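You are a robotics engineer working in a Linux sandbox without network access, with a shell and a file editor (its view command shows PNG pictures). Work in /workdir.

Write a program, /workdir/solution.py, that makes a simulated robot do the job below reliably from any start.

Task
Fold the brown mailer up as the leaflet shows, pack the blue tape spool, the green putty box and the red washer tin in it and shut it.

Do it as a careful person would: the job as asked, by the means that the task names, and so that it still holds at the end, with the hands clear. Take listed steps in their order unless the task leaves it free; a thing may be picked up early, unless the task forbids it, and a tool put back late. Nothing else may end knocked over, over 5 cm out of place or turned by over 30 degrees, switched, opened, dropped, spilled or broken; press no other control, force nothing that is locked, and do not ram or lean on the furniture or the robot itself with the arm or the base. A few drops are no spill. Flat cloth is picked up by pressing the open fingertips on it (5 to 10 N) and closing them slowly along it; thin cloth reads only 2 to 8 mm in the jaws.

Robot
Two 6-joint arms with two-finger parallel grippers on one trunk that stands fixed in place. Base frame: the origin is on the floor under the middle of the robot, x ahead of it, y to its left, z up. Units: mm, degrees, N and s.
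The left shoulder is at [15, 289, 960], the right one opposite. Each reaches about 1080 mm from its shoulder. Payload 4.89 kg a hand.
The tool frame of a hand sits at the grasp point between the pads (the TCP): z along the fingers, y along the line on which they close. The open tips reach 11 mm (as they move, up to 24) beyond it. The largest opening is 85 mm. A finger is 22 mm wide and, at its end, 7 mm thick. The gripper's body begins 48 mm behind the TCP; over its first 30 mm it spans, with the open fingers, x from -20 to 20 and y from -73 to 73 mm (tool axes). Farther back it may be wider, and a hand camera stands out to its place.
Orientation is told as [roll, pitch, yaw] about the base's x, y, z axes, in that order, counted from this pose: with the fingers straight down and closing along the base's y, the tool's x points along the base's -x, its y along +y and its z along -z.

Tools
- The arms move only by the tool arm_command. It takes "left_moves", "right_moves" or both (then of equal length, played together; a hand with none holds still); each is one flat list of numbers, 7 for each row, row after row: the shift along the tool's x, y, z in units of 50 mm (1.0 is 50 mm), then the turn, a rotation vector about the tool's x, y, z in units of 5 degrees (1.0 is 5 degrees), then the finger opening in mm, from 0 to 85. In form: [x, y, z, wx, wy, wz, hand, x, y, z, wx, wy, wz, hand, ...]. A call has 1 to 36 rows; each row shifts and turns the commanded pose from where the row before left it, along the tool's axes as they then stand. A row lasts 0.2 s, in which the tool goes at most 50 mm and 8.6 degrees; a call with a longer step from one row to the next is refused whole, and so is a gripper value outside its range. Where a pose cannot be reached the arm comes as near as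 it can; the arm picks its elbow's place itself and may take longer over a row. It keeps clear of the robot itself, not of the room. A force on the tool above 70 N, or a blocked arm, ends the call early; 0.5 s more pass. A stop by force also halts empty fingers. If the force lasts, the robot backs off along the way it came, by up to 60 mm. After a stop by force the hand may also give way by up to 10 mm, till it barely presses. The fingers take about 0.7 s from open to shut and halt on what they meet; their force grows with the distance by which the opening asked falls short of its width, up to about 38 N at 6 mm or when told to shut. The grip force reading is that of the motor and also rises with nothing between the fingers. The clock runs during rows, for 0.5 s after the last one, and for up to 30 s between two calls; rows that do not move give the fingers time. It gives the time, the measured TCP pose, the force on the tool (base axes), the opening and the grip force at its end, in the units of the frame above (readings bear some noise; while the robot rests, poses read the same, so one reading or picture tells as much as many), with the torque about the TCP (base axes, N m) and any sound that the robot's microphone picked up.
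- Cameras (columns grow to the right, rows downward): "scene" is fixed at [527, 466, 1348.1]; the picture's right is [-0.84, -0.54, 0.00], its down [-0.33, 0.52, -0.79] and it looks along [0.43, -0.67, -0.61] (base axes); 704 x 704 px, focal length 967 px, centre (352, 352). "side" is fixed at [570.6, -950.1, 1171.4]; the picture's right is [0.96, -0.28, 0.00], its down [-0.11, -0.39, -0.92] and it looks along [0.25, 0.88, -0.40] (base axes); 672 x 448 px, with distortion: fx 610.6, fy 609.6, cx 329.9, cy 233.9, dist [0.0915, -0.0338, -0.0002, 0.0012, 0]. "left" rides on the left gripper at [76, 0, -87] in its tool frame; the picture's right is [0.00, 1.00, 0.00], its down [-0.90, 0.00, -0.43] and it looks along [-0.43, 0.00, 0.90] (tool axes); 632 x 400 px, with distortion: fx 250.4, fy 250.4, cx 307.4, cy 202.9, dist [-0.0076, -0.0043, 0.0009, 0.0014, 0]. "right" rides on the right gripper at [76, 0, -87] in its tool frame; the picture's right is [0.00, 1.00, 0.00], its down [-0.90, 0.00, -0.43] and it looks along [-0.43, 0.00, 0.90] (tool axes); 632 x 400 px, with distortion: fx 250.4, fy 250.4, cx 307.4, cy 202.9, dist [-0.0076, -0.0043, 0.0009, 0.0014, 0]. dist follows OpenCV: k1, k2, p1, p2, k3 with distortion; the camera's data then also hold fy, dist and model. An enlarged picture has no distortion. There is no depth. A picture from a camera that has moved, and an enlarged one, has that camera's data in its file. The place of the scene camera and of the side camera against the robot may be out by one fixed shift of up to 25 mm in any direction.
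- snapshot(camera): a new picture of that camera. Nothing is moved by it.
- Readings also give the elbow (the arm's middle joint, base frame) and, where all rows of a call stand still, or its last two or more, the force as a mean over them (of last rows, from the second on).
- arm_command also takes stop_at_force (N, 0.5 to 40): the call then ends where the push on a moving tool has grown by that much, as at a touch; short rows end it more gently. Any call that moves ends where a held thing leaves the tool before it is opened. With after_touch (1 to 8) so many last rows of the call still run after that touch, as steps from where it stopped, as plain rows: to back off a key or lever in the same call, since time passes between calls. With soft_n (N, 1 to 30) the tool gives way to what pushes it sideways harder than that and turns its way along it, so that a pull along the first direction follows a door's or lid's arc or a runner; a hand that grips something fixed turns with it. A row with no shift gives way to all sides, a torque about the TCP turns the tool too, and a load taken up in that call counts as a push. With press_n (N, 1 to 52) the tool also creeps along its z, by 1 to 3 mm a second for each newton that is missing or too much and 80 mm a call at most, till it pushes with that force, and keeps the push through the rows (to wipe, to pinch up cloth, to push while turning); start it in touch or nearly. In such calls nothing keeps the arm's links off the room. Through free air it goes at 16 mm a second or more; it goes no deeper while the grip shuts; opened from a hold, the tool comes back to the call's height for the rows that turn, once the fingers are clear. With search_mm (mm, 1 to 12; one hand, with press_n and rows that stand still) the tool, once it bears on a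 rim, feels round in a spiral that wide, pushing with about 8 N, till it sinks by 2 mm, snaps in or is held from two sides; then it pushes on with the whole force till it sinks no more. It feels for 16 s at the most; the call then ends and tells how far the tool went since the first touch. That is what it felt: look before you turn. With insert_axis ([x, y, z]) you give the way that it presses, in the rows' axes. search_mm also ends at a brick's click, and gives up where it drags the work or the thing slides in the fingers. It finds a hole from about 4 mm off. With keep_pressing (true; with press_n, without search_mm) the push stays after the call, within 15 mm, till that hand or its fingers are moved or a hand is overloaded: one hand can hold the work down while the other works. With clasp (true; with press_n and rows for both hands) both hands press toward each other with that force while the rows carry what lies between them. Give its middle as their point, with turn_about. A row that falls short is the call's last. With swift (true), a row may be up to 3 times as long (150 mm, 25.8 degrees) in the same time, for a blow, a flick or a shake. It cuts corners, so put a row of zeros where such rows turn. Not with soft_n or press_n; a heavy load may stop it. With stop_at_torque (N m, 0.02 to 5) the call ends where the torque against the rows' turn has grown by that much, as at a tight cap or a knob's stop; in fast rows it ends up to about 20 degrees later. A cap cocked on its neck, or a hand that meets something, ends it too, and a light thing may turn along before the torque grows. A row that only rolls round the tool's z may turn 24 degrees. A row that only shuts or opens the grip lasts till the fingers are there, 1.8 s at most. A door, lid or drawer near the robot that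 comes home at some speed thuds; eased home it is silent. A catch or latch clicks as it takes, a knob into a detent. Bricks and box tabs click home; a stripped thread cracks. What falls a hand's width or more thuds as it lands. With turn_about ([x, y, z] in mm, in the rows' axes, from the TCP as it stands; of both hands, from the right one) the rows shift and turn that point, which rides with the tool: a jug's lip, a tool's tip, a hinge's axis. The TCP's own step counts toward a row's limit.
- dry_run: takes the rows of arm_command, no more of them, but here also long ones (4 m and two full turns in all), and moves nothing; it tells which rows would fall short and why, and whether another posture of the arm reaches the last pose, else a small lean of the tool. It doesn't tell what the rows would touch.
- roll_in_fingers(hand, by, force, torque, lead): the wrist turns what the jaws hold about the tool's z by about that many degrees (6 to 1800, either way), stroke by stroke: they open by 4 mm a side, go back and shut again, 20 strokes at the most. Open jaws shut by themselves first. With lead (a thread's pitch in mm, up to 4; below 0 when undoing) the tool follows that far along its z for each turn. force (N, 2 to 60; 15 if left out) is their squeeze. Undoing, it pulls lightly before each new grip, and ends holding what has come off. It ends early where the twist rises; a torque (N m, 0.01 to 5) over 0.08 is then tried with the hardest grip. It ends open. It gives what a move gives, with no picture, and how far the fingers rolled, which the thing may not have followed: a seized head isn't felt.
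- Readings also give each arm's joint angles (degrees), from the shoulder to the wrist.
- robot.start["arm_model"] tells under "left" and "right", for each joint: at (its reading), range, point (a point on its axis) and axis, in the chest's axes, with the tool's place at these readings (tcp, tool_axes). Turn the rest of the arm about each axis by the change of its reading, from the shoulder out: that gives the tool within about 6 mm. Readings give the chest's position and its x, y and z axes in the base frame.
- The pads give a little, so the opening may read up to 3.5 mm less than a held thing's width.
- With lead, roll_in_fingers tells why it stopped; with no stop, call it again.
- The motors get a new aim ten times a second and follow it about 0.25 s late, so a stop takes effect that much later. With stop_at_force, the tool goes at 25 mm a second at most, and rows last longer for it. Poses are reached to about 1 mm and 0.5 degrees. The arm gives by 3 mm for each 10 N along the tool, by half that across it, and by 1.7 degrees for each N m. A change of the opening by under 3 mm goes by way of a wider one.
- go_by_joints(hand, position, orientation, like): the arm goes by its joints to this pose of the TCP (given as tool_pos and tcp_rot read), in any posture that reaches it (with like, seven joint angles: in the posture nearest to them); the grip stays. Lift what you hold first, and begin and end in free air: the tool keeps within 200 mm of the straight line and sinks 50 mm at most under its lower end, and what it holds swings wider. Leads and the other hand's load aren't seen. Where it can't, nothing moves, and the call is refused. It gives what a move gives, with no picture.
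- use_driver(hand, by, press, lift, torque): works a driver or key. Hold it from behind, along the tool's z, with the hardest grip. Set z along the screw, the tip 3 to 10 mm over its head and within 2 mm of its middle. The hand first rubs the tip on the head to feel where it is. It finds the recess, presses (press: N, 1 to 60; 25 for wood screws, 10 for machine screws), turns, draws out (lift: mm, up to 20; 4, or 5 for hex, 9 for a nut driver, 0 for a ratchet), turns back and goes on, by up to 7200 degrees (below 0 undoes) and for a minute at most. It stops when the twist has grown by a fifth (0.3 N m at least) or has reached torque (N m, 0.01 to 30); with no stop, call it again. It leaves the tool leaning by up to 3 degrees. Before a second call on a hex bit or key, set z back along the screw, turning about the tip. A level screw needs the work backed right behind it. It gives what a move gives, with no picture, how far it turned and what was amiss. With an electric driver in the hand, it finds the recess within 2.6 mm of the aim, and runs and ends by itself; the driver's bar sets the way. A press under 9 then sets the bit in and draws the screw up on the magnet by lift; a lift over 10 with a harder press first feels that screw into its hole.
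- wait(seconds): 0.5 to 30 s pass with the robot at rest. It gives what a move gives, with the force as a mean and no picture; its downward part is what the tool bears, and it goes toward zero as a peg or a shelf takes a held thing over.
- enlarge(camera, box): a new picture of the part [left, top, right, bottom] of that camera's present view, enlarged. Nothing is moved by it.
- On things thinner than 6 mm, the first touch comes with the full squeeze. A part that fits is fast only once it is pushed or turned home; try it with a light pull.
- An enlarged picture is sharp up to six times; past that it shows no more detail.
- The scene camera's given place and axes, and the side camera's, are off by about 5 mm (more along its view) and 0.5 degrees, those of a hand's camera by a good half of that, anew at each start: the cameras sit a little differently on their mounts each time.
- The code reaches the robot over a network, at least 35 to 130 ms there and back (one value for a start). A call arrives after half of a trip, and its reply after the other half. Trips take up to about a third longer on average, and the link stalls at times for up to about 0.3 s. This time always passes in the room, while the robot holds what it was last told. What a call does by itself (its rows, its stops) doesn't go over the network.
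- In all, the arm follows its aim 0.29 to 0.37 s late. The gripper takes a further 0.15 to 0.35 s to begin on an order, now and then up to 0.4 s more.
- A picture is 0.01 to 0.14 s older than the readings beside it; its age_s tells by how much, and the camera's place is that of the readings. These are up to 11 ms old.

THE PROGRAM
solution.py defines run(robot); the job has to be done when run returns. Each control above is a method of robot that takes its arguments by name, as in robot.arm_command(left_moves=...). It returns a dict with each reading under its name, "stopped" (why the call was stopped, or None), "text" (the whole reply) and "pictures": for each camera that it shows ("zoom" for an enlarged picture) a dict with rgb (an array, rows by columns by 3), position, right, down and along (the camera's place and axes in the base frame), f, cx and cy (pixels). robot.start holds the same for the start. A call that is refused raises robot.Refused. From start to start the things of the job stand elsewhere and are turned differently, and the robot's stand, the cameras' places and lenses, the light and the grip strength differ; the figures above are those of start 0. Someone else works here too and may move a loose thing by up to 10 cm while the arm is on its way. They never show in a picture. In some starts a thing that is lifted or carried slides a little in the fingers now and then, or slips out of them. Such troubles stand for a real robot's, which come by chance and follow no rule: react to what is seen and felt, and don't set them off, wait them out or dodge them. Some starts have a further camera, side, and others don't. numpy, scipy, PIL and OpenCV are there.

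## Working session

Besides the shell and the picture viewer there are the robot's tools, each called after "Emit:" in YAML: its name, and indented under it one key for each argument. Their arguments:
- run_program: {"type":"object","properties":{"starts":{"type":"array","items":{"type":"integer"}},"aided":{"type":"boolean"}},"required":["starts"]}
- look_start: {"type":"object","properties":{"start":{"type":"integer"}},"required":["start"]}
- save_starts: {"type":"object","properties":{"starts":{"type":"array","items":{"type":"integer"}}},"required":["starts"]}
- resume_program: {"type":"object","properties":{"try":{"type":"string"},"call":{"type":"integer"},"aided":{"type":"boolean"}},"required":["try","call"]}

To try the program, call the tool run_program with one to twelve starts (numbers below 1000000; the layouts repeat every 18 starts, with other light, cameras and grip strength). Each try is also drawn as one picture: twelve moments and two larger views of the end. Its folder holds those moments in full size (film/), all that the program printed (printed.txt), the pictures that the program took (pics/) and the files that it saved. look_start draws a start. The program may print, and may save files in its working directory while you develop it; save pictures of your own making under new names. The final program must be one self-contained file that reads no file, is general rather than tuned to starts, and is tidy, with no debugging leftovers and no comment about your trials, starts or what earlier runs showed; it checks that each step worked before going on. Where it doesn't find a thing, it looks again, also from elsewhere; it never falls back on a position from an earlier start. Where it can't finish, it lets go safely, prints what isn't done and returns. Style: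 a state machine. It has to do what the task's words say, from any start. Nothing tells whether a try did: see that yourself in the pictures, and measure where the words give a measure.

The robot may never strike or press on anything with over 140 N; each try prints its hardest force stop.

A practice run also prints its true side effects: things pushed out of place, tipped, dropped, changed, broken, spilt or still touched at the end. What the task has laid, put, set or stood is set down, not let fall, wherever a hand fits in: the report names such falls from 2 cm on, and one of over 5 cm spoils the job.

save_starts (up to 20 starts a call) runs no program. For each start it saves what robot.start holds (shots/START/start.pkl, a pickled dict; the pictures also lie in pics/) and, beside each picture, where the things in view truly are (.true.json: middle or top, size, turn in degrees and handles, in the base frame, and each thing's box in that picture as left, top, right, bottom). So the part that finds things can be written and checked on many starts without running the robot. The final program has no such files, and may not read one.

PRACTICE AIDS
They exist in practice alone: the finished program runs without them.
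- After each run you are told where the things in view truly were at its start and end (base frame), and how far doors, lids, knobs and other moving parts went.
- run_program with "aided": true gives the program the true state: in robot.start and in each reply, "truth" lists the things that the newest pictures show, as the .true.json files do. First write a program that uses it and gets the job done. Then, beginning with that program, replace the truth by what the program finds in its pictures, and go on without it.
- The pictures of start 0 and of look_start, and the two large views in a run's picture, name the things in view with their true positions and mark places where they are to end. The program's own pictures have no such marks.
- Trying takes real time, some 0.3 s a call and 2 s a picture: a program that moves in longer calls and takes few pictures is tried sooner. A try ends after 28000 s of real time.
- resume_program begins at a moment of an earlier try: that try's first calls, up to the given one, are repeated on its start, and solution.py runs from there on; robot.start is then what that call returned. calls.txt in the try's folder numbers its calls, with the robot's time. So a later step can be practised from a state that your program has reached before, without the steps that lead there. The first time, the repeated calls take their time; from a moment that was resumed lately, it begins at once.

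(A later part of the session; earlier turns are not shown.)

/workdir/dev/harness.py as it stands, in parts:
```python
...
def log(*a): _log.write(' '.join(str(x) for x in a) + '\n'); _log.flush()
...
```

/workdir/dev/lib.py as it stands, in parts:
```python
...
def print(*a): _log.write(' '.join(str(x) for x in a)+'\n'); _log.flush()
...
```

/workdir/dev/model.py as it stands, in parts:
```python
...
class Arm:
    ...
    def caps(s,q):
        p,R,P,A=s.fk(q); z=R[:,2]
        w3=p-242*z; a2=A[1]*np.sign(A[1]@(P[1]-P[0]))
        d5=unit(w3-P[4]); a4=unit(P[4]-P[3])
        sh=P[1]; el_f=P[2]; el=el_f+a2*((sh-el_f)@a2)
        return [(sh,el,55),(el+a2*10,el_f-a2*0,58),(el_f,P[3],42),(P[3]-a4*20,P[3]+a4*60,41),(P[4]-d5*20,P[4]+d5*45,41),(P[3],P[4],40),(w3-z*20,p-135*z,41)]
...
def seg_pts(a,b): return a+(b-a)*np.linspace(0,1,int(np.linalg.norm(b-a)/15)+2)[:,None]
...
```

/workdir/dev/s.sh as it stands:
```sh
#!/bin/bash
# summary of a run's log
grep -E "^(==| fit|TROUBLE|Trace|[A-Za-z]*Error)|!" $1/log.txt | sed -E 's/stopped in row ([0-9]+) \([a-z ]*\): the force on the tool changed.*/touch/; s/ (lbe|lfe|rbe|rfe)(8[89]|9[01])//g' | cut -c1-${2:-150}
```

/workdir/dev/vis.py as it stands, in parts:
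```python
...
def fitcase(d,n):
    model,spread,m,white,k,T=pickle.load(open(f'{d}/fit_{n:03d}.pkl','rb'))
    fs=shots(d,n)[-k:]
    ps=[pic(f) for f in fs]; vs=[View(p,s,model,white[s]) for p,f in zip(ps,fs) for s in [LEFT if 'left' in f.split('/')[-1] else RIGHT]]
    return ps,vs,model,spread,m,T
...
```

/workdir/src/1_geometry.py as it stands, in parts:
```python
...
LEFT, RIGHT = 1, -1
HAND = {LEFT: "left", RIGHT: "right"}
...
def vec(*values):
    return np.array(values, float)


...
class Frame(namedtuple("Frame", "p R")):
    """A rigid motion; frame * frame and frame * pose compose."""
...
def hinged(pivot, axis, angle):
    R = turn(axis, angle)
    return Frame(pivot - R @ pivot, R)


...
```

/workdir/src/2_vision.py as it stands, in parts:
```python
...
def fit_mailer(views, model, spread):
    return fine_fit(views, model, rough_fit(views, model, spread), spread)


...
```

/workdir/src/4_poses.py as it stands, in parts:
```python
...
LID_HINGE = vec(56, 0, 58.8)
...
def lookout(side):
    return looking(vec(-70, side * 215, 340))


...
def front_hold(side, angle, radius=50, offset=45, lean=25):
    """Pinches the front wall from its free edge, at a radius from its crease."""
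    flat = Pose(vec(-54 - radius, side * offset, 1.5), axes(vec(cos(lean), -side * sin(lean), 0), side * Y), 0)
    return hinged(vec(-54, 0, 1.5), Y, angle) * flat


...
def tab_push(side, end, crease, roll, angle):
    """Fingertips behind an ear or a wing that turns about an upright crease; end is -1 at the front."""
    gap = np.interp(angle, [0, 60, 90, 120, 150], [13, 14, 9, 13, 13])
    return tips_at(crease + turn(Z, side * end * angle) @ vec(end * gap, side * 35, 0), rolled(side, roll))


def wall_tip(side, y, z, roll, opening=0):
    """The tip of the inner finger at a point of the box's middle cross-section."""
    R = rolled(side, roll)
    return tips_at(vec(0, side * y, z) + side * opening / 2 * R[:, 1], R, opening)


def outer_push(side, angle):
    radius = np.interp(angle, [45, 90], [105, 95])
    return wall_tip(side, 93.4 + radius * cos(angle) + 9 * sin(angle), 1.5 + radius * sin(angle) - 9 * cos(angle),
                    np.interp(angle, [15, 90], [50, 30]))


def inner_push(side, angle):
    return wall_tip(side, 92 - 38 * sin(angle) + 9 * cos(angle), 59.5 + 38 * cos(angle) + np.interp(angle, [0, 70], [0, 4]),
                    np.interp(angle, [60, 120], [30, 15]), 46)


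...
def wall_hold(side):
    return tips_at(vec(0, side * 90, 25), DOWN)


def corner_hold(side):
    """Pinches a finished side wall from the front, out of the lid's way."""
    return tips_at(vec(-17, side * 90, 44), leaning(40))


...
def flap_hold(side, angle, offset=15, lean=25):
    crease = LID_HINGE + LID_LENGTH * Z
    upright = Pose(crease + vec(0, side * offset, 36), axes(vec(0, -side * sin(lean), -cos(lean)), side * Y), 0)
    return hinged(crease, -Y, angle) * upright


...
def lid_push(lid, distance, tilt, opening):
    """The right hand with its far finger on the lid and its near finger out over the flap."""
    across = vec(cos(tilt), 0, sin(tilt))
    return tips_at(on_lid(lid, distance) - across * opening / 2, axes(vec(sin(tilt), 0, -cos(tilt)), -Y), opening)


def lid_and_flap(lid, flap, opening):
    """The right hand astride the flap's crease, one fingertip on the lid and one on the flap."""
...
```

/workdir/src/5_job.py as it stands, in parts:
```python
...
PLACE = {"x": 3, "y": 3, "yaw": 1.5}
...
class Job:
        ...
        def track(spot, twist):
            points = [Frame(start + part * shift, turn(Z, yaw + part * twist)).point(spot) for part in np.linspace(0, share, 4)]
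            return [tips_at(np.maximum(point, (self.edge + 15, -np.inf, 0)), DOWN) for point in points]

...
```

```bash
cd /workdir; for s in 60 66; do echo "#### $s"; sed -n '/== left_wall/,/== recover/p' runs/050_start$s/log.txt | cut -c1-150 | awk 'NR<16 || (NR>27 && NR<52)'; done
```

```text
#### 60
== left_wall call 89 t 225.4 T 689,-166,722 y0 t0 bw85 fw89 lbe-24 rbe86
  . 90 l[799,-67,839] F[0,0,0] w0.0 g28 T 689,-166,722 y0 t0 bw85 fw89 lbe-24 rbe86
  . 91 l[771,-67,841] F[0,0,1] w0.0 g28 T 689,-166,722 y0 t0 bw90 fw89 lbe-24 rbe86
  . 92 l[780,42,843] F[0,0,1] w0.0 g28 T 689,-166,722 y0 t0 bw90 fw89 lbe-24 rbe86
  . 93 l[683,100,749] F[0,0,0] w0.0 g28 T 689,-166,722 y0 t0 bw89 fw89 lbe-24 rbe86
  . 94 r[634,-225,779] F[1,0,2] w3.0 g35 T 689,-167,739 y1 t11 bw88 fw89 lbe-24 rbe86 row11
  . 95 l[686,47,751] F[0,-1,0] w0.0 g29 T 689,-167,739 y1 t11 bw88 fw89 lbe-24 rbe86 row11
  . 96 l[687,50,754] F[0,0,-1] w0.0 g29 r[634,-215,772] F[-1,-2,6] w2.9 g35 T 690,-166,722 y0 t0 bw88 fw89 lbe-24 liw6 low14 lwt7 rbe86
  . 97 l[686,-52,837] F[0,1,2] w0.0 g28 T 690,-165,722 y0 t0 bw83 fw89 lbe-38 liw10 low81 lwt11 rbe86
  . 98 l[687,-83,779] F[0,0,3] w46.2 T 690,-166,722 y0 t1 bw74 fw90 lbe-34 liw15 lwt100 rbe86
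  . 99 l[686,-86,771] F[0,-1,0] w40.4 T 690,-165,722 y0 t1 bw74 fw90 lbe-35 liw32 lwt100 rbe86
  . 100 l[687,-86,767] F[0,-2,2] w36.1 T 690,-165,722 y0 t1 bw74 fw90 lbe-35 liw44 lwt100 rbe86
  . 101 l[687,-84,762] F[1,-1,2] w30.8 T 690,-165,722 y0 t1 bw74 fw90 lbe-35 liw54 lwt100 rbe86
  . 102 l[688,-82,760] F[0,-1,1] w41.1 T 690,-165,722 y0 t1 bw75 fw90 lbe-35 liw52 lwt98 rbe86
  . 103 l[686,-80,761] F[-1,-6,0] w24.0 g10 T 690,-163,723 y0 t1 bw73 fw90 lbe-36 liw67 lwt95 rbe86
  . 114 l[691,-75,848] F[0,1,0] w30.4 T 690,-166,722 y0 t1 bw74 fw90 lbe-34 rbe86
  . 115 l[688,-75,772] F[-1,1,0] w9.5 g40 T 690,-166,723 y0 t1 bw74 fw90 lbe-34 rbe86
  . 116 r[633,-243,833] F[-1,-1,1] w24.1 T 690,-166,723 y0 t1 bw74 fw90 lbe-36 rbe86
  . 117 r[679,-384,962] F[0,0,0] w85.3 T 691,-166,723 y0 t1 bw74 fw90 lbe-35 rbe86
 fit 118 r q0.65 x=689.6 y=-165.4 yaw=-0.1 back=84.5 lid=2.4 front=87.6 err [-1.4  0.6 -0.1]
  . 119 r[690,-433,751] F[1,0,0] w0.0 g32 T 691,-166,723 y0 t1 bw74 fw90 lbe-35 rbe86
  . 120 l[689,-67,775] F[-2,-1,9] w9.5 g40 T 691,-164,743 y0 t10 bw74 fw90 lbe-33 rbe86
  . 121 r[690,-377,748] F[0,1,0] w0.0 g32 T 691,-164,743 y0 t10 bw74 fw90 lbe-33 rbe86
  . 122 l[689,-74,772] F[0,0,2] w9.5 g40 r[689,-380,753] F[0,-1,0] w0.0 g32 T 691,-165,724 y0 t1 bw74 fw90 lbe-36 rbe86 riw6 row12 rwt7
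  . 123 r[692,-279,835] F[0,-1,1] w0.0 g33 T 691,-165,723 y0 t1 bw74 fw90 lbe-36 riw5 row84 rwt6
  . 124 r[690,-247,779] F[0,0,3] w47.1 T 691,-164,723 y0 t1 bw74 fw90 lbe-36 rbe95 riw74 rwt55
  . 125 r[690,-245,769] F[0,2,2] w40.9 T 691,-165,723 y0 t1 bw74 fw89 lbe-36 rwt51
  . 126 r[691,-242,765] F[-1,1,5] w36.1 T 691,-165,723 y0 t1 bw74 fw89 lbe-36 riw100 rwt47
  . 127 r[691,-245,762] F[-2,7,11] w31.3 T 690,-165,723 y0 t1 bw74 fw89 lbe-36 riw108 rwt44
  . 128 r[691,-246,761] F[-1,1,1] w29.1 g13 T 690,-165,723 y0 t1 bw74 fw89 lbe-36 riw111 rwt44 ! stopped in row 1 (right hand): the held thing left th
  . 129 r[690,-248,761] F[1,8,3] w29.0 g12 T 690,-167,723 y0 t1 bw74 fw89 lbe-37 riw112 rwt44
  . 130 r[690,-251,762] F[0,8,1] w24.6 g14 T 690,-168,723 y0 t1 bw74 fw89 lbe-38 riw114 rwt45
  . 131 r[690,-253,763] F[0,7,0] w19.9 g16 T 689,-168,723 y0 t1 bw74 fw89 lbe-40 riw116 rwt49
  . 132 r[690,-255,765] F[0,4,0] w14.2 g12 T 690,-167,724 y0 t1 bw74 fw89 lbe-43 riw123 rwt50
  . 133 r[691,-256,764] F[0,3,-1] w9.8 g20 T 690,-166,724 y0 t1 bw74 fw89 lbe-46 riw123 rwt55
  . 134 l[689,-75,772] F[0,-2,2] w9.5 g40 r[691,-256,764] F[0,2,-1] w9.6 g19 T 690,-166,724 y0 t1 bw74 fw89 lbe-48 riw123 rwt56
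  . 135 r[690,-255,756] F[1,3,3] w18.4 T 690,-166,722 y0 t0 bw74 fw89 lbe-50 riw121 rwt51
  . 136 r[690,-254,820] F[0,0,0] w0.0 g32 T 690,-165,722 y0 t1 bw74 fw89 lbe-48 rbe86 riw75 row52 rwt30
  . 137 r[690,-251,807] F[-6,1,22] w0.0 g30 T 690,-165,722 y0 t1 bw74 fw89 lbe-48 riw84 row53 rwt33
#### 66
== left_wall call 89 t 230.6 T 690,-166,722 y0 t0 bw85 fw89 lbe-24 rbe85
  . 90 l[803,-68,842] F[0,0,0] w0.0 g31 T 690,-166,722 y0 t0 bw85 fw89 lbe-24 rbe85
  . 91 l[772,-67,843] F[0,0,0] w0.0 g32 T 690,-166,722 y0 t0 bw90 fw89 lbe-24 rbe85
  . 92 l[782,44,844] F[1,0,0] w0.0 g31 T 690,-166,722 y0 t0 bw88 fw89 lbe-24 rbe85
  . 93 l[689,103,751] F[0,0,0] w0.0 g31 T 690,-166,722 y0 t0 bw88 fw89 lbe-24 rbe85
  . 94 r[636,-224,780] F[1,1,1] w3.1 g34 T 690,-169,739 y0 t11 bw87 fw89 lbe-24 rbe85 row11
  . 95 l[689,48,751] F[0,1,0] w0.0 g32 T 690,-169,740 y0 t11 bw87 fw89 lbe-24 rbe85 row11
  . 96 l[689,50,755] F[0,0,-1] w0.0 g32 r[636,-212,772] F[0,1,2] w3.1 g34 T 691,-167,722 y0 t0 bw87 fw89 lbe-24 liw7 low14 lwt8 rbe85
  . 97 l[689,-52,838] F[1,2,2] w0.0 g32 T 691,-167,722 y0 t0 bw84 fw89 lbe-38 liw10 low79 lwt12 rbe85
  . 98 l[689,-84,781] F[0,1,4] w46.5 T 691,-167,722 y0 t1 bw75 fw90 lbe-35 liw14 lwt100 rbe85
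  . 99 l[688,-86,772] F[1,-1,3] w40.5 T 691,-166,722 y0 t1 bw76 fw90 lbe-37 liw33 lwt100 rbe85
  . 100 l[688,-87,767] F[-1,-1,0] w36.4 T 691,-166,722 y0 t1 bw76 fw90 lbe-37 liw45 lwt100 rbe85
  . 101 l[688,-83,762] F[-2,-1,2] w30.8 T 691,-166,722 y0 t1 bw76 fw90 lbe-37 liw56 lwt100 rbe85
  . 102 l[689,-82,760] F[0,-6,2] w28.0 T 690,-166,723 y0 t1 bw75 fw90 lbe-37 liw61 lwt98 rbe85
  . 103 l[688,-81,761] F[0,-6,0] w23.6 g11 T 690,-164,723 y0 t1 bw74 fw90 lbe-37 liw70 rbe85
  . 114 l[691,-76,849] F[0,0,0] w30.0 T 691,-167,723 y0 t1 bw72 fw90 lbe-30 rbe85
  . 115 l[689,-76,769] F[0,0,0] w9.6 g39 T 691,-166,723 y0 t1 bw72 fw90 lbe-31 liw94 rbe85
  . 116 r[634,-242,835] F[0,0,-1] w24.0 T 691,-166,723 y0 t1 bw72 fw90 lbe-32 liw94 rbe85
  . 117 r[681,-382,961] F[0,0,-1] w84.7 T 691,-167,723 y0 t1 bw72 fw90 lbe-32 liw94 rbe85
 fit 118 r q0.66 x=690.5 y=-166.1 yaw=-0.2 back=84.5 lid=3.2 front=88.1 err [-0.5  0.9 -0.2]
  . 119 r[689,-436,752] F[2,0,0] w0.2 g28 T 691,-166,723 y0 t1 bw72 fw90 lbe-32 liw94 rbe85
  . 120 l[690,-67,773] F[-2,-1,10] w9.6 g39 T 692,-164,744 y-1 t10 bw72 fw90 lbe-30 liw94 rbe85
  . 121 r[689,-381,752] F[1,0,0] w0.2 g28 T 692,-164,744 y-1 t10 bw72 fw90 lbe-30 liw94 rbe85
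  . 122 l[689,-76,770] F[0,2,2] w9.6 g39 r[689,-382,756] F[0,-1,0] w0.2 g28 T 691,-166,725 y0 t1 bw72 fw90 lbe-33 rbe85 riw6 row13 rwt7
  . 123 r[689,-282,838] F[0,-1,0] w0.2 g28 T 691,-165,723 y0 t1 bw72 fw90 lbe-33 riw6 row83 rwt7
  . 124 r[690,-248,781] F[-1,0,3] w46.7 T 691,-165,723 y0 t1 bw72 fw90 lbe-33 rbe96 riw66 rwt54
  . 125 r[690,-247,772] F[0,1,4] w40.9 T 691,-165,723 y0 t1 bw72 fw89 lbe-33 rwt46
  . 126 r[690,-246,767] F[0,5,0] w47.1 T 691,-166,723 y0 t1 bw72 fw89 lbe-32 riw100 rwt42
  . 127 r[690,-247,767] F[-2,9,14] w31.8 T 691,-167,723 y0 t1 bw72 fw89 lbe-32 liw94 riw109 rwt39
  . 128 r[690,-248,765] F[-2,12,13] w29.0 g14 T 691,-167,723 y0 t1 bw72 fw89 lbe-32 liw94 riw113 rwt40
  . 129 r[690,-250,765] F[0,11,8] w25.6 g24 T 690,-168,723 y0 t1 bw72 fw89 lbe-33 liw94 riw115 rwt42
  . 130 r[690,-253,765] F[1,9,4] w21.1 g24 T 690,-168,723 y0 t1 bw72 fw89 lbe-34 liw94 riw117 rwt45
  . 131 r[690,-254,765] F[0,10,2] w19.1 g28 T 690,-168,723 y0 t1 bw72 fw89 lbe-35 liw94 riw118 rwt48
  . 132 r[690,-254,765] F[-1,9,2] w18.4 g27 T 690,-168,723 y0 t1 bw72 fw89 lbe-36 liw94 riw118 rwt48
  . 133 l[689,-78,769] F[-1,-9,0] w9.6 g38 r[690,-254,765] F[0,8,2] w17.9 g25 T 690,-168,723 y0 t1 bw72 fw89 lbe-37 liw94 riw118 rwt49
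  . 134 r[691,-254,760] F[0,11,12] w20.1 T 691,-167,722 y0 t1 bw72 fw89 lbe-40 liw94 riw120 rwt46
  . 135 r[689,-255,819] F[0,1,0] w0.0 g32 T 690,-165,723 y0 t1 bw72 fw89 lbe-44 rbe85 riw75 row52 rwt30
  . 136 r[690,-253,808] F[-2,1,23] w0.0 g29 T 690,-165,723 y0 t1 bw72 fw89 lbe-44 liw94 riw84 row51 rwt33
  . 137 r[690,-254,824] F[0,0,0] w0.0 g32 T 690,-165,723 y0 t1 bw72 fw89 lbe-43 liw94 rbe85 riw72 row51 rwt30
```

```bash
cd /workdir; bash dev/s.sh runs/050_start71 170 | sed -n '/== pack/,$p' | grep -v " fit" | head -40; sed -n '/== flap/,$p' runs/050_start71/log.txt | cut -c1-220 | head -14; tail -5 runs/050_start71/calls.txt | cut -c1-200
```

```text
== pack call 160 t 361.5 T 693,-164,721 y1 t0 bw86 fw84
== pick call 166 t 370.1 T 693,-164,721 y1 t0 bw86 fw84
== put_in call 175 t 382.0 T 693,-164,721 y1 t0 bw86 fw84
  . 181 l[708,-147,749] F[0,0,1] w51.7 g35 T 693,-164,721 y1 t0 bw86 fw84 ! touch
== pack call 183 t 400.8 T 693,-164,721 y1 t0 bw86 fw84
== make_room call 189 t 409.4 T 693,-164,721 y1 t0 bw86 fw84
== pack call 194 t 420.7 T 693,-164,721 y1 t0 bw86 fw84
== pick call 200 t 428.7 T 693,-164,721 y1 t0 bw86 fw84
== put_in call 209 t 442.2 T 693,-164,721 y1 t0 bw86 fw84
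  . 215 r[689,-196,754] F[0,0,0] w29.9 g35 T 693,-164,721 y1 t0 bw86 fw84 ! touch
== pack call 217 t 460.9 T 693,-164,721 y1 t0 bw86 fw84
== make_room call 223 t 467.9 T 693,-164,721 y1 t0 bw86 fw84
== pack call 228 t 479.4 T 693,-165,721 y1 t0 bw86 fw84
== pick call 234 t 486.4 T 693,-165,721 y1 t0 bw86 fw84
== put_in call 243 t 497.7 T 693,-165,721 y1 t0 bw86 fw84
  . 249 l[670,-170,748] F[0,0,1] w45.7 g35 T 693,-165,721 y1 t0 bw86 fw84 ! touch
== pack call 251 t 516.3 T 693,-165,721 y1 t0 bw86 fw84
== draw_in call 257 t 525.3 T 693,-165,721 y1 t0 bw86 fw84
  . 260 r[695,-226,767] F[0,1,0] w0.0 g27 T 693,-165,721 y1 t0 bw86 fw84 ! touch
== pack call 263 t 537.0 T 696,-159,721 y1 t0 bw86 fw84
== wings call 269 t 546.0 T 696,-159,721 y1 t0 bw86 fw84
== pack call 289 t 604.9 T 684,-159,721 y1 t0 bw86 fw84
== flap call 295 t 613.3 T 684,-159,721 y1 t0 bw86 fw84
  . 302 r[705,-199,884] F[-1,1,0] w2.8 g30 T 684,-158,722 y1 t0 bw86 fw84 tf91 ! stopped in row 14 (right hand): the arm was blocked (forearm on someth
TROUBLE flap an arm was stopped: stopped in row 14 (right hand): the arm was blocked (forearm on something outside); the commanded pose is now the measured one
== recover call 302 t 631.5 T 684,-158,722 y1 t0 bw86 fw84 tf91
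  . 305 r[694,-197,894] F[1,0,1] w31.8 T 691,-157,721 y1 t0 bw86 fw84 l5 tf61 ! right hand out of reach, approached as far as the arm can: row 4 (row 4: the arm would mee
TROUBLE recover an arm was stopped: stopped in row 4 (right hand): the arm was blocked (forearm on something outside); the commanded pose is now the measured one
== recover call 305 t 637.6 T 691,-157,721 y1 t0 bw86 fw84 l5 tf61
  . 306 l[573,-71,935] F[-1,0,0] w33.5 T 691,-157,721 y1 t0 bw86 fw84 l5 tf62 ! left hand out of reach, approached as far as the arm can: row 5 (row 5: the arm would meet
  . 308 r[678,-185,868] F[0,1,3] w52.0 T 691,-157,721 y1 t0 bw86 fw84 l8 tf87 ! right hand out of reach, approached as far as the arm can: row 6 (row 6: the arm would mee
TROUBLE recover an arm was stopped: stopped in row 7 (right hand): the arm was blocked (forearm on something outside); the commanded pose is now the measured one
== recover call 308 t 643.4 T 691,-157,721 y1 t0 bw86 fw84 l8 tf87
  . 309 r[676,-183,868] F[0,-1,2] w63.6 T 691,-157,721 y1 t0 bw87 fw84 l9 tf83 ! right hand out of reach, approached as far as the arm can: row 2 (row 2: the arm would me
  . 310 r[676,-183,866] F[-1,1,0] w84.5 T 691,-157,721 y1 t0 bw87 fw84 tf49 ! right hand out of reach, approached as far as the arm can: row 1 (row 1: the arm would meet 
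== flap call 310 t 646.4 T 691,-157,721 y1 t0 bw87 fw84 tf49
  . 312 l[623,-71,842] F[0,0,-1] w30.6 T 691,-157,721 y1 t0 bw87 fw84 tf49 ! stopped in row 2 (right hand): the arm was blocked (hand on the other 
TROUBLE flap an arm was stopped: stopped in row 2 (right hand): the arm was blocked (hand on the other arm); the commanded pose is now the measured one
== recover call 312 t 651.8 T 691,-157,721 y1 t0 bw87 fw84 tf49
  . 313 l[598,-71,874] F[0,1,0] w40.5 T 691,-157,721 y1 t0 bw87 fw84 tf49 ! left hand out of reach, approached as far as the arm can: row 5 (row 5: the arm would meet the
== flap call 295 t 613.3 T 684,-159,721 y1 t0 bw86 fw84
  . 296 l[630,-73,871] F[0,0,0] w30.2 T 684,-159,721 y1 t0 bw86 fw84
  . 297 l[616,-74,821] F[0,0,1] w30.2 T 684,-159,721 y1 t0 bw86 fw84
  . 298 l[648,-68,782] F[0,0,1] w9.9 g35 T 684,-158,722 y1 t0 bw86 fw84
  . 299 r[742,-260,1008] F[0,1,0] w40.4 T 684,-158,722 y1 t0 bw86 fw84
  . 300 r[741,-197,990] F[1,0,1] w40.4 T 684,-158,722 y1 t0 bw86 fw84
  . 301 r[742,-199,923] F[0,0,-1] w2.8 g30 T 684,-158,722 y1 t0 bw86 fw84 l3
  . 302 r[705,-199,884] F[-1,1,0] w2.8 g30 T 684,-158,722 y1 t0 bw86 fw84 tf91 ! stopped in row 14 (right hand): the arm was blocked (forearm on someth
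TROUBLE flap an arm was stopped: stopped in row 14 (right hand): the arm was blocked (forearm on something outside); the commanded pose is now the measured one
== recover call 302 t 631.5 T 684,-158,722 y1 t0 bw86 fw84 tf91
  . 303 l[590,-70,852] F[0,0,0] w23.6 T 690,-157,722 y1 t0 bw86 fw84 l6 tf88
  . 304 l[590,-70,912] F[0,0,0] w23.6 T 691,-157,722 y1 t0 bw86 fw84 l6 tf88
  . 305 r[694,-197,894] F[1,0,1] w31.8 T 691,-157,721 y1 t0 bw86 fw84 l5 tf61 ! right hand out of reach, approached as far as the arm can: row 4 (row 4: the arm would meet the other arm; short by 10.0 mm and 8.0 degrees)
TROUBLE recover an arm was stopped: stopped in row 4 (right hand): the arm was blocked (forearm on something outside); the commanded pose is now the measured one
324 675.5 s arm_command
325 677.9 s arm_command
326 679.1 s arm_command
327 681.5 s arm_command
328 682.7 s arm_command
```

View /workdir/runs/050_start71/film.png

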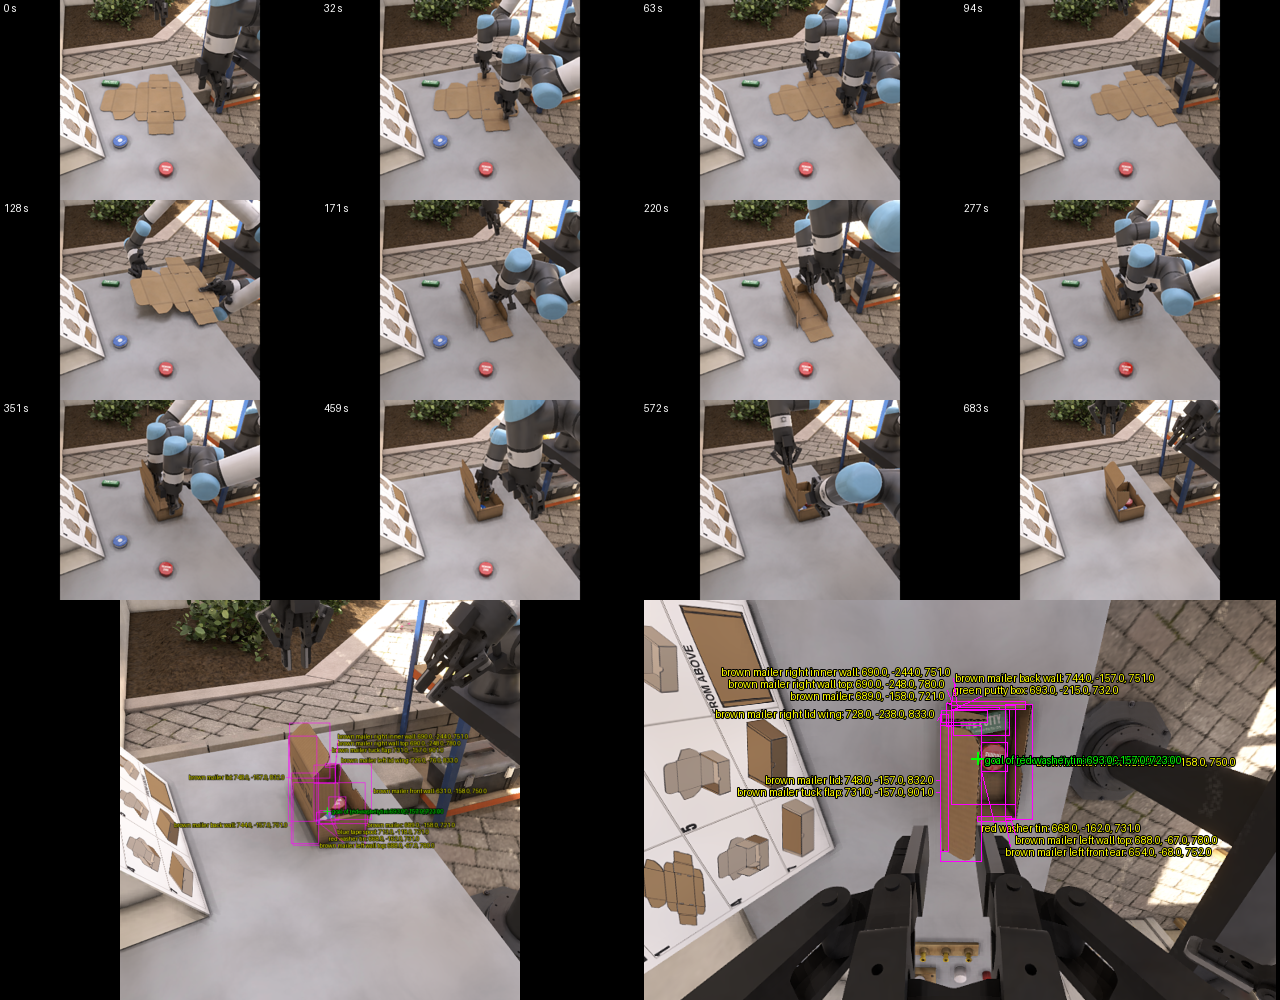

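```bash
cd /workdir; cat dev/model.py; cat dev/t12.py | head -60; for s in 39 43 46 55 56 63 67 72; do grep -A8 "== flap" runs/050_start$s/log.txt | sed -n '8p' | cut -c1-100; tail -1 runs/050_start$s/log.txt | grep -o "edge [0-9.]*"; done
```

```text
"""offline model: arms, hands, card"""
import pickle, numpy as np, cv2
from scipy.spatial.transform import Rotation as Rot
np.set_printoptions(precision=1, suppress=True, linewidth=200)
R0 = np.diag([-1.0, 1.0, -1.0])
def V(*a): return np.array(a, float)
def unit(v): v=np.asarray(v,float); return v/np.linalg.norm(v)
def axr(a,d):
    t=np.radians(d); K=np.array([[0,-a[2],a[1]],[a[2],0,-a[0]],[-a[1],a[0],0]]); return np.eye(3)+np.sin(t)*K+(1-np.cos(t))*K@K
def rx(a): return axr((1,0,0),a)
def ry(a): return axr((0,1,0),a)
def rz(a): return axr((0,0,1),a)
def rpy2R(r): return rz(r[2])@ry(r[1])@rx(r[0])@R0
def R2rpy(R): return Rot.from_matrix(R @ R0).as_euler('xyz', degrees=True)
ST=pickle.load(open('/workdir/shots/0/start.pkl','rb'))
class Arm:
    def __init__(s,h):
        m=ST['arm_model'][h]; I=[0,1,3,4,5,6]; s.h=h
        s.q0=np.array(m['at'])[I]; s.rng=np.array(m['range'])[I]; s.P=np.array(m['point'])[I]+V(0,0,960); s.A=np.array([unit(m['axis'][i]) for i in I])
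        s.p=np.array(m['tcp'])+V(0,0,960); s.R=np.array(m['tool_axes']).T
    def fk(s,q):
        R=np.eye(3); t=np.zeros(3); P=[];A=[]
        for i in range(6):
            P.append(R@s.P[i]+t); A.append(R@s.A[i])
            Q=axr(s.A[i],q[i]-s.q0[i]); t=t+R@(s.P[i]-Q@s.P[i]); R=R@Q
        return R@s.p+t,R@s.R,np.array(P),np.array(A)
    def ik(s,p,R,q=None):
        q=(s.q0 if q is None else q).copy()
        for it in range(100):
            pc,Rc,P,A=s.fk(q); e=np.r_[p-pc,200*Rot.from_matrix(R@Rc.T).as_rotvec()]
            if np.linalg.norm(e)<0.05: break
            J=np.vstack([np.cross(A,pc-P).T,200*A.T]); dq=np.degrees(np.linalg.solve(J.T@J+25*np.eye(6),J.T@e))
            dq*=min(1,12/np.abs(dq).max()); q=np.clip(q+dq,s.rng[:,0],s.rng[:,1])
        return q,np.linalg.norm(e)
    def caps(s,q):
        p,R,P,A=s.fk(q); z=R[:,2]
        w3=p-242*z; a2=A[1]*np.sign(A[1]@(P[1]-P[0]))
        d5=unit(w3-P[4]); a4=unit(P[4]-P[3])
        sh=P[1]; el_f=P[2]; el=el_f+a2*((sh-el_f)@a2)
        return [(sh,el,55),(el+a2*10,el_f-a2*0,58),(el_f,P[3],42),(P[3]-a4*20,P[3]+a4*60,41),(P[4]-d5*20,P[4]+d5*45,41),(P[3],P[4],40),(w3-z*20,p-135*z,41)]
ARM={h:Arm(h) for h in ('left','right')}
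def tip(w): return 24.2-57*(1-np.sqrt(1-((w/2-5)/57)**2))
def prism(poly,hx,x0=0): return np.array([(x0+sx*hx,y,z) for y,z in poly for sx in (-1,1)],float)
def link(a,b,r): 
    return [tuple(np.array(c)+r*V(np.cos(t),np.sin(t))) for c in (a,b) for t in np.arange(8)*np.pi/4]
def hand_parts(w):
    t=tip(w); y=w/2; out={}
    k=np.interp(w,[0,40,85],[0,1,2]); dr=V(np.interp(w,[0,40,85],[57,62,64]),np.interp(w,[0,40,85],[-65,-75,-90]))
    for s,n in ((1,'+'),(-1,'-')):
        m=lambda P:[(s*a,b) for a,b in P]
        out['pad'+n]=prism(m([(y,t),(y+7,t),(y+7,t-38),(y,t-38)]),11)
        out['fol'+n]=prism(m([(y+6,t-7),(y+11,t-7),(y+13,t-11),(y+13,t-40),(y+6,t-40)]),8)
        out['elb'+n]=prism(m(link((y+7,t-43.5),(y+25,t-51),6)),13.5)
        out['cpl'+n]=prism(m(link((y+25,t-51),dr,6)),13.5)
        out['spr'+n]=prism(m(link((y+7,t-43.5),(13,-79),6)),18)
        out['drv'+n]=prism(m(link((31,-86),dr,7)),6)
    out['palm']=prism([(-22,-49),(22,-49),(43,-85),(37,-101),(-37,-101),(-43,-85)],15)
    out['body']=np.array([(38*np.cos(a),38*np.sin(a),z) for a in np.arange(12)*np.pi/6 for z in (-100,-175)])
    out['box']=prism([(-20,-84),(20,-84),(20,-123),(-20,-123)],12,-42)
    out['cam']=np.array([(x,yy,z) for x,z in ((65,-94),(86,-84),(99,-108),(78,-118)) for yy in (-13,13)],float)
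    out['stalk']=np.array([(x,yy,z) for x,z in ((38,-128),(38,-117),(70,-104),(74,-113)) for yy in (-5,5)],float)
    return out
from scipy.spatial import ConvexHull
from functools import lru_cache
@lru_cache(None)
def hand_hulls(w):
    out={}
    for n,P in hand_parts(w).items():
        Hh=ConvexHull(P); E=np.unique(np.round(Hh.equations,5),axis=0); pts=[P]
        for sx in Hh.simplices:
            for i,j in ((0,1),(1,2),(0,2)):
                a,b=P[sx[i]],P[sx[j]]; k=int(np.linalg.norm(a-b)/8)
                if k: pts.append(a+(b-a)*np.linspace(0,1,k+2)[1:-1,None])
        out[n]=(P,E,np.unique(np.round(np.vstack(pts),1),axis=0))
    return out
def hand_dist(p,R,w,pts,skip=()):
    L=(pts-p)@R; res={}
    for n,(P,E,S) in hand_hulls(int(round(w))).items():
        if n[:3] in skip: continue
        res[n]=(L@E[:,:3].T+E[:,3]).max(1).min()
    return res
def hand_pts(p,R,w): return np.vstack([S for P,E,S in hand_hulls(int(round(w))).values()])@R.T+p
def seg_pts(a,b): return a+(b-a)*np.linspace(0,1,int(np.linalg.norm(b-a)/15)+2)[:,None]
# card: name: parent, pivot (u,v), axis, outline
def mir(P,su=1,sv=1): return [(su*u,sv*v) for u,v in P]
EAR=[(57.5,90),(109.5,90),(108.5,116),(94,140),(60,140),(57.5,137)]
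WING=[(114,82.4),(115,92),(125,108),(140,122),(158,131),(194,131),(210,82.4)]
CARD={'base':(None,None,None,[(-54,-93.4),(54,-93.4),(54,93.4),(-54,93.4)]),
 'fw':('base',(-54,0),(0,1,0),[(-54,-90),(-54,90),(-111.5,90),(-111.5,-90)]),
 'bw':('base',(54,0),(0,-1,0),[(54,-90),(54,90),(111.3,90),(111.3,-90)]),
 'l':('bw',(111.3,0),(0,-1,0),[(111.3,-82.4),(111.3,82.4),(216.3,82.4),(216.3,-82.4)]),
 'tf':('l',(216.3,0),(0,-1,0),[(216.3,-77.5),(216.3,77.5),(250,77.5),(262,72),(268,60),(268,-60),(262,-72),(250,-77.5)])}
for s,n in ((1,'l'),(-1,'r')):
    ax=(s,0,0)
    CARD[n+'fe']=('fw',(0,s*90),ax,mir(EAR,-1,s)); CARD[n+'be']=('bw',(0,s*90),ax,mir(EAR,1,s))
    CARD[n+'ow']=('base',(0,s*93.4),ax,mir([(-55,93.4),(55,93.4),(55,151.4),(-55,151.4)],1,s))
    CARD[n+'wt']=(n+'ow',(0,s*151.4),ax,mir([(-51.3,151.4),(51.3,151.4),(51.3,158.3),(-51.3,158.3)],1,s))
    CARD[n+'iw']=(n+'wt',(0,s*158.3),ax,mir([(-51.3,158.3),(51.3,158.3),(48,214),(37,217),(-37,217),(-48,214)],1,s))
    CARD[n+'lw']=('l',(0,s*82.4),ax,mir(WING,1,s))
def card_tf(ang):
    T={}
    for n,(par,pv,ax,P) in CARD.items():
        if par is None: T[n]=(np.eye(3),V(0,0,1.5)); continue
        R,t=T[par]; Q=axr(ax,ang.get(n,0)); c=V(*pv,0); T[n]=(R@Q,t+R@(c-Q@c))
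    return T
def _samples(P):
    P=np.array(P,float); pts=[seg for i in range(len(P)) for seg in P[i]+(P[(i+1)%len(P)]-P[i])*np.linspace(0,1,int(np.linalg.norm(P[(i+1)%len(P)]-P[i])/3)+2)[:-1,None]]
    for u in np.arange(P[:,0].min(),P[:,0].max(),6):
        for v in np.arange(P[:,1].min(),P[:,1].max(),6):
            if cv2.pointPolygonTest(P.astype(np.float32),(float(u),float(v)),False)>0: pts.append((u,v))
    return np.c_[np.array(pts),np.zeros(len(pts))]
CS={n:_samples(c[3]) for n,c in CARD.items()}
def card_pts(ang,c=V(0,0,0),M=np.eye(3)): return {n:(CS[n]@R.T+t)@M.T+c for n,(R,t) in card_tf(ang).items()}
def clearance(hands,ang,c,M=np.eye(3),lim=8,qs=None,edge=None):
    """hands: {h:(p,R,w)} world.  returns list of (dist,what)"""
    out=[]; C=card_pts(ang,c,M); caps={}; qs={} if qs is None else qs
    for h,(p,R,w) in hands.items():
        q,e=ARM[h].ik(p,R,qs.get(h)); qs[h]=q; caps[h]=ARM[h].caps(q)
        if e>1: out.append((-e,h[0]+' REACH '+str(np.round(q))))
        for n,P in C.items():
            d=hand_dist(p,R,w,P); k=min(d,key=d.get)
            if d[k]-1.5<lim: out.append((d[k]-1.5,f'{h[0]}.{k}/{n}'))
            dd=min(np.linalg.norm(P[::5,None]-seg_pts(a,b),axis=2).min()-r for a,b,r in caps[h][2:])
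            if dd<lim+10: out.append((dd,f'{h[0]}.arm/{n}'))
        for n,(P,E,S) in hand_hulls(int(round(w))).items():
            W=S@R.T+p
            if edge is not None: W=W[W[:,0]>edge]
            if len(W) and W[:,2].min()-720<lim and n[:3]!='pad': out.append((W[:,2].min()-720,f'{h[0]}.{n}/table'))
        for a,b,r in caps[h]:
            W=seg_pts(a,b); W=W[W[:,0]+r>(edge or 0)]
            if len(W) and W[:,2].min()-r-720<lim+10: out.append((W[:,2].min()-r-720,f'{h[0]}.arm/table'))
    if len(hands)==2:
        l,r=hands['left'],hands['right']
        d=hand_dist(*l,hand_pts(*r)); k=min(d,key=d.get); dm=d[k]; wh='hand/hand '+k
        for h,o in (('left',r),('right',l)):
            for a,b,rr in caps[h]:
                x=min(hand_dist(*o,seg_pts(a,b)).values())-rr
                if x<dm: dm,wh=x,h[0]+'.arm/hand'
        for a,b,ra in caps['left']:
            for a2,b2,rb in caps['right']:
                x=np.linalg.norm(seg_pts(a,b)[:,None]-seg_pts(a2,b2),axis=2).min()-ra-rb
                if x<dm: dm,wh=x,'arm/arm'
        if dm<lim+30: out.append((dm,wh))
    return sorted(out)
def fmt(o): return ' '.join(f'{w}:{d:.0f}' for d,w in o)
def draw(hands,ang,c,M=np.eye(3),views=((0,0),(90,0),(0,90),(-40,30)),S=1.0,size=400,qs=None):
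    ims=[]; polys=[]
    for n,(R,t) in card_tf(ang).items(): polys.append(((np.c_[np.array(CARD[n][3]),np.zeros(len(CARD[n][3]))]@R.T+t)@M.T+c,(90,150,200),0))
    for h,(p,R,w) in hands.items():
        col=(200,120,80) if h=='left' else (90,170,90)
        for n,P in hand_parts(w).items(): polys.append((P@R.T+p,col,0))
        q,e=ARM[h].ik(p,R,(qs or {}).get(h))
        for a,b,r in ARM[h].caps(q)[2:]: polys.append((np.array([a,b]),col,r))
    for az,el in views:
        d=rz(az)@ry(el)@V(1,0,0); r=rz(az)@V(0,-1,0); u=np.cross(r,d); im=np.full((size,size,3),255,np.uint8)
        pr=lambda P:np.int32(np.c_[(P-c-V(0,0,90))@r*S+size/2,-(P-c-V(0,0,90))@u*S+size/2])
        for P,col,rad in sorted(polys,key=lambda x:-(x[0]@d).mean()):
            o=im.copy(); Q=pr(P)
            if rad: cv2.line(o,tuple(Q[0]),tuple(Q[1]),col,int(2*rad*S)); im=cv2.addWeighted(o,.35,im,.65,0)
            else:
                Hh=cv2.convexHull(Q); cv2.fillPoly(o,[Hh],col); im=cv2.addWeighted(o,.6,im,.4,0); cv2.polylines(im,[Hh],True,(0,0,0),1)
        ims.append(im)
    return np.hstack(ims)
def grip(panel,ang,c,M,uv,d,flip=1):
    R,t=card_tf(ang)[panel]; z=V(np.cos(np.radians(d)),np.sin(np.radians(d)),0); y=V(0,0,flip)
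    return c+M@(R@V(*uv,0)+t), M@R@np.c_[np.cross(y,z),y,z]
def track(h,poses,q=None):
    """follow poses from the start posture; returns joint lists"""
    A=ARM[h]; q=A.q0.copy() if q is None else q; out=[]
    for p,R in poses:
        p0,R0_,_,_=A.fk(q); rv=Rot.from_matrix(R0_.T@R).as_rotvec()
        for f in np.linspace(0,1,int(np.linalg.norm(rv)/0.3)+2)[1:]: q,e=A.ik(p0+f*(p-p0),R0_@Rot.from_rotvec(f*rv).as_matrix(),q)
        out.append((q,e))
    return out
def scan(tag,seq,lim=6,ok=(),edge=None,q0=None):
    """seq: list of (label,hands,ang,c,M); prints the worst clearance per pair"""
    qs={h:(q0 or {}).get(h) if (q0 or {}).get(h) is not None else track(h,[seq[0][1][h][:2]])[-1][0] for h in seq[0][1]}; worst={}; Q={h:[] for h in qs}
    for lab,hands,ang,c,M in seq:
        for d,w in clearance(hands,ang,c,M,lim=lim,qs=qs,edge=edge):
            w=w.split(' [')[0]
            if any(k in w for k in ok): continue
            if w not in worst or d<worst[w][0]: worst[w]=(d,lab)
        for h in qs: Q[h].append(qs[h].copy())
    mar={h[0]:int(np.minimum(np.array(Q[h])-ARM[h].rng[:,0],ARM[h].rng[:,1]-np.array(Q[h])).min()) for h in qs}
    sing={h[0]:int(np.abs(np.array(Q[h])[:,4]).min()) for h in qs}
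    print(tag,'margin',mar,'q5',sing,' '.join(f'{w}:{d:.0f}@{l}' for w,(d,l) in sorted(worst.items(),key=lambda x:x[1][0])[:8]))
    return qs
def C(a): return np.cos(np.radians(a))
def S(a): return np.sin(np.radians(a))
import glob,model as m
exec(''.join(open(f).read() for f in sorted(glob.glob('/workdir/src/[1-4]*.py'))))
def W(c,p): return tuple(Frame(c,np.eye(3))*p)
for edge in (515,580,650):
    c=vec(edge+OVERHANG,-205+.55*(edge-515),720); print(edge)
    ql=m.track('left',[W(c,p)[:2] for p in [lookout(1),floor_hold(90,140),floor_hold(45,140),floor_hold(0,110),floor_hold()]])[-1][0]
    T=tipped(1); app=[lookout(-1),T*back_push(45).shift(y=-170),T*back_push(-5).shift(y=-90),T*back_push(-5)]
    tr=m.track('right',[W(c,p)[:2] for p in app]); print(' app',[(np.int32(q).tolist(),int(e)) for q,e in tr])
    seq=[]
    for i,(a,b) in enumerate(zip(app,app[1:])):
        for f in np.linspace(0,1,6): seq.append((round(i+f,1),{'left':W(c,(T*floor_hold()).jaws(3)),'right':W(c,between(a,b,f))},{},c+T.p,T.R))
    m.scan(' app',seq,ok=('l.pad','l.spr','l.palm'),edge=edge,q0={'left':ql,'right':tr[0][0]},lim=25)
    seq=[]
    for a in range(0,170,12):
        T=tipped(np.interp(a,[30,90],[1,0])); seq.append((a,{'left':W(c,(T*floor_hold()).jaws(3)),'right':W(c,T*back_push(a))},{'bw':min(a,150)},c+T.p,T.R))
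    m.scan(' fold',seq,ok=('l.pad/fw','l.pad/base','l.spr/fw','l.palm/fw'),edge=edge,q0={'left':ql,'right':tr[-1][0]},lim=12)
for cx,cy in ((690,-165),(730,-165),(730,-140)):
    c=vec(cx,cy,720); o=[]
    for s in (1,-1):
        L={'look':[lookout(s)],'fw':[front_hold(s,91)],'ear':[tab_push(s,1,vec(54,s*90,15),45,a) for a in (0,90,150)],'wall':[inner_push(s,0),inner_push(s,120),wall_hold(s)],'flap':[flap_hold(s,0).back(70),flap_hold(s,0)],'wing':[tab_push(s,1,vec(56,s*82,118),45,a) for a in (0,90,150)],'top':[looking(vec(-35,0,340),0,15)],'pack':[tips_at(vec(20,v,z),leaning(18)) for v in(-48,38) for z in (10,90)]}
        if s>0: L['corner']=[corner_hold(1)]
        else: L['fl']=[flap_hold(-1,a,40,0) for a in (0,45,92)]; L['lid']=[lid_push(-12,14,0,85).back(70),lid_push(32,22,-36,56),lid_and_flap(32,90,56),lid_and_flap(32,114,43),lid_and_flap(68,114,43),lid_push(92,38,0,56)]
        for n,P in L.items():
            tr=m.track(HAND[s],[W(c,p)[:2] for p in [lookout(s)]+P])[1:]; e=max(x[1] for x in tr); A=m.ARM[HAND[s]]
            mg=min(np.minimum(q-A.rng[:,0],A.rng[:,1]-q).min() for q,_ in tr)
            if e>1 or mg<25: o.append(f'{HAND[s][0]}.{n}: e{e:.0f} m{mg:.0f}')
    print(cx,cy,*o)
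  . 282 r[713,-205,882] F[-1,1,7] w3.2 g30 T 694,-166,721 y-1 t0 bw88 fw83 riw98 rlw94 rwt81 tf92
edge 620.2
  . 298 r[702,-204,884] F[0,0,2] w3.2 g17 T 688,-164,722 y2 t0 bw88 fw83 liw94 l4 riw96 rwt84 tf89
edge 570.0
  . 261 r[712,-205,883] F[-1,0,4] w3.1 g29 T 692,-167,722 y0 t0 bw86 fw83 liw96 lwt85 l5 tf91
edge 619.9
  . 300 r[711,-200,883] F[-1,-1,2] w3.3 g28 T 693,-159,722 y1 t0 bw87 fw84 liw98 lwt82 l4 rwt86 tf90
edge 620.1
  . 278 r[702,-204,884] F[0,0,2] w3.3 g18 T 683,-164,722 y0 t0 bw87 fw83 liw95 lwt86 l3 riw94 rwt85 
edge 570.0
  . 279 r[704,-209,883] F[-1,0,2] w2.7 g23 T 687,-169,722 y0 t0 bw87 fw83 liw95 lwt85 l5 rwt86 tf90
edge 620.1
  . 317 r[713,-211,883] F[0,3,1] w3.1 g36 T 694,-173,722 y0 t0 bw86 fw86 liw98 lwt82 l6 riw97 rwt82 
edge 620.1
  . 325 r[711,-207,884] F[-1,-1,0] w2.8 g36 T 692,-169,722 y1 t0 bw87 fw85 liw94 l4 tf91
edge 619.9
```

```bash
cd /workdir/dev; cat > t26.py <<'E'
import glob,model as m
exec(''.join(open(f).read() for f in sorted(glob.glob('/workdir/src/[1-4]*.py'))))
def W(c,p): return tuple(Frame(c,np.eye(3))*p)
def gap(side,c,poses,edge):
    tr=m.track(HAND[side],[W(c,p)[:2] for p in [lookout(side)]+poses]); best=(999,)
    for k,(q,e) in enumerate(tr[1:]):
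        for i,(a,b,r) in enumerate(m.ARM[HAND[side]].caps(q)):
            P=m.seg_pts(a,b); d=np.hypot(np.maximum(edge-P[:,0],0),np.maximum(P[:,2]-720,0))-r
            best=min(best,(round(d.min()),k,i,P[d.argmin()].round().tolist()))
    return best
if __name__=='__main__':
  for cx in (670,684,700):
    c=vec(cx,-160,720)
    for lid in (0,-8,-12,-16):
        print(cx,lid,gap(RIGHT,c,[hinged(LID_HINGE,-Y,lid*a/92)*flap_hold(RIGHT,a,40,0) for a in (0,30,60,80,92)],520))
  c=vec(700,-160,720)
  for s in HAND:
    L={'fw':[front_hold(s,91)],'ear':[tab_push(s,1,vec(54,s*90,15),45,a) for a in (0,90,150)],'fear':[tab_push(s,-1,vec(-54,s*90,20),25,a) for a in (0,90,150)],'out':[wall_tip(s,250,16,50),outer_push(s,15),outer_push(s,50)],'wall':[inner_push(s,0),inner_push(s,120),wall_hold(s)],'wing':[tab_push(s,1,vec(56,s*82,118),45,a) for a in (0,90,150)],'corner':[corner_hold(s)]}
    if s<0: L['lid']=[lid_push(32,22,-36,56),lid_and_flap(32,90,56),lid_and_flap(32,114,43),lid_and_flap(68,114,43),lid_push(92,38,0,56)]
    for n,P in L.items(): print(s,n,gap(s,c,P,520))
E
python3 t26.py; grep -H "== end" ../runs/04[45]*/log.txt | grep "edge 5[12]" | cut -c1-110
```

```text
670 0 (25, 4, 3, [482.0, -343.0, 774.0])
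670 -8 (58, 4, 3, [483.0, -346.0, 812.0])
670 -12 (72, 4, 4, [453.0, -204.0, 812.0])
670 -16 (87, 4, 4, [456.0, -206.0, 831.0])
684 0 (18, 4, 3, [495.0, -343.0, 774.0])
684 -8 (50, 4, 4, [465.0, -202.0, 793.0])
684 -12 (65, 4, 4, [467.0, -204.0, 812.0])
684 -16 (80, 4, 4, [470.0, -205.0, 831.0])
700 0 (10, 4, 4, [482.0, -199.0, 754.0])
700 -8 (41, 4, 4, [481.0, -202.0, 793.0])
700 -12 (58, 4, 4, [483.0, -204.0, 812.0])
700 -16 (75, 4, 4, [486.0, -205.0, 831.0])
1 fw (133, 0, 6, [649.0, -58.0, 894.0])
1 ear (86, 0, 6, [767.0, 77.0, 847.0])
1 fear (123, 0, 6, [633.0, 32.0, 884.0])
1 out (77, 0, 6, [700.0, 212.0, 838.0])
1 wall (143, 2, 6, [700.0, -70.0, 904.0])
1 wing (189, 0, 6, [769.0, 69.0, 950.0])
1 corner (125, 0, 6, [581.0, -70.0, 886.0])
-1 fw (133, 0, 6, [649.0, -262.0, 894.0])
-1 ear (86, 0, 6, [767.0, -397.0, 847.0])
-1 fear (123, 0, 6, [633.0, -352.0, 884.0])
-1 out (77, 0, 6, [700.0, -532.0, 838.0])
-1 wall (143, 2, 6, [700.0, -250.0, 904.0])
-1 wing (189, 0, 6, [769.0, -389.0, 950.0])
-1 corner (125, 0, 6, [581.0, -250.0, 886.0])
-1 lid (168, 3, 6, [597.0, -180.0, 929.0])
../runs/044_start35/log.txt:== end 278 594.4 T 678,-169,721 y0 t0 bw91 fw84 lwt86 l91 tf88 edge 520.0 table 71
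```

```bash
cd /workdir/dev; cat > t27.py <<'E'
exec(open('vis.py').read())
import os,re
for d in sorted(glob.glob('/workdir/runs/050_start*')):
    L=open(d+'/log.txt').read(); out=[]
    for side,name in ((RIGHT,'right_ears'),(LEFT,'left_ears')):
        seg=L.split('== '+name)[1].split('\n==')[0]
        ns=sorted({int(x) for x in re.findall(r' fit (\d+)',seg)})
        for n in ns:
            ps,vs,model,spread,m,T=fitcase(d,n)
            ears=[("front ear",side),("back ear",side)]
            model={**model,**dict.fromkeys(ears,88)}
            r,q=fit_mailer(vs,model,{**PLACE,"back":3,"lid":2,**dict.fromkeys(ears,55)} if 'PLACE' in dir() else {"x":3,"y":3,"yaw":1.5,"back":3,"lid":2,**dict.fromkeys(ears,55)})
            out.append('%4.0f/%4.0f q%.2f'%(r[ears[0]],r[ears[1]],q))
    print(d[-2:],' | '.join(out))
E
python3 t27.py
```

```text
39   89/ -19 q0.59 |   88/  88 q0.61 |   88/ -22 q0.68 |   88/  87 q0.68
43   88/ -17 q0.63 |   88/  89 q0.60 |   88/ -21 q0.70 |   88/  89 q0.69
46   88/ -18 q0.51 |   88/  88 q0.66 |   88/ -21 q0.69 |   88/  91 q0.71
55   88/ -16 q0.64 |   88/  93 q0.64 |   88/ -22 q0.63 |   89/  94 q0.58
56   88/ -19 q0.59 |   88/  86 q0.66 |   88/ -22 q0.65 |   88/  81 q0.58
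60   88/ -20 q0.56 |   88/  81 q0.52 |   88/ -25 q0.62 |   88/ -20 q0.68
63   88/ -20 q0.59 |   88/  80 q0.60 |   91/ -19 q0.69 |   90/  87 q0.72
66   88/ -20 q0.58 |   88/  80 q0.51 |   88/ -24 q0.63 |   88/ -22 q0.69
67   88/ -18 q0.54 |   88/  90 q0.62 |   88/ -20 q0.68 |   88/  89 q0.68
68   88/ -17 q0.66 |   88/  82 q0.61 |   88/ -22 q0.66 |   88/ -22 q0.69
71   93/ -21 q0.59 |   88/  83 q0.56 |   88/ -22 q0.64 |   88/  89 q0.71
72   88/ -17 q0.68 |   88/ 100 q0.67 |   88/ -20 q0.63 |   91/  98 q0.70
```

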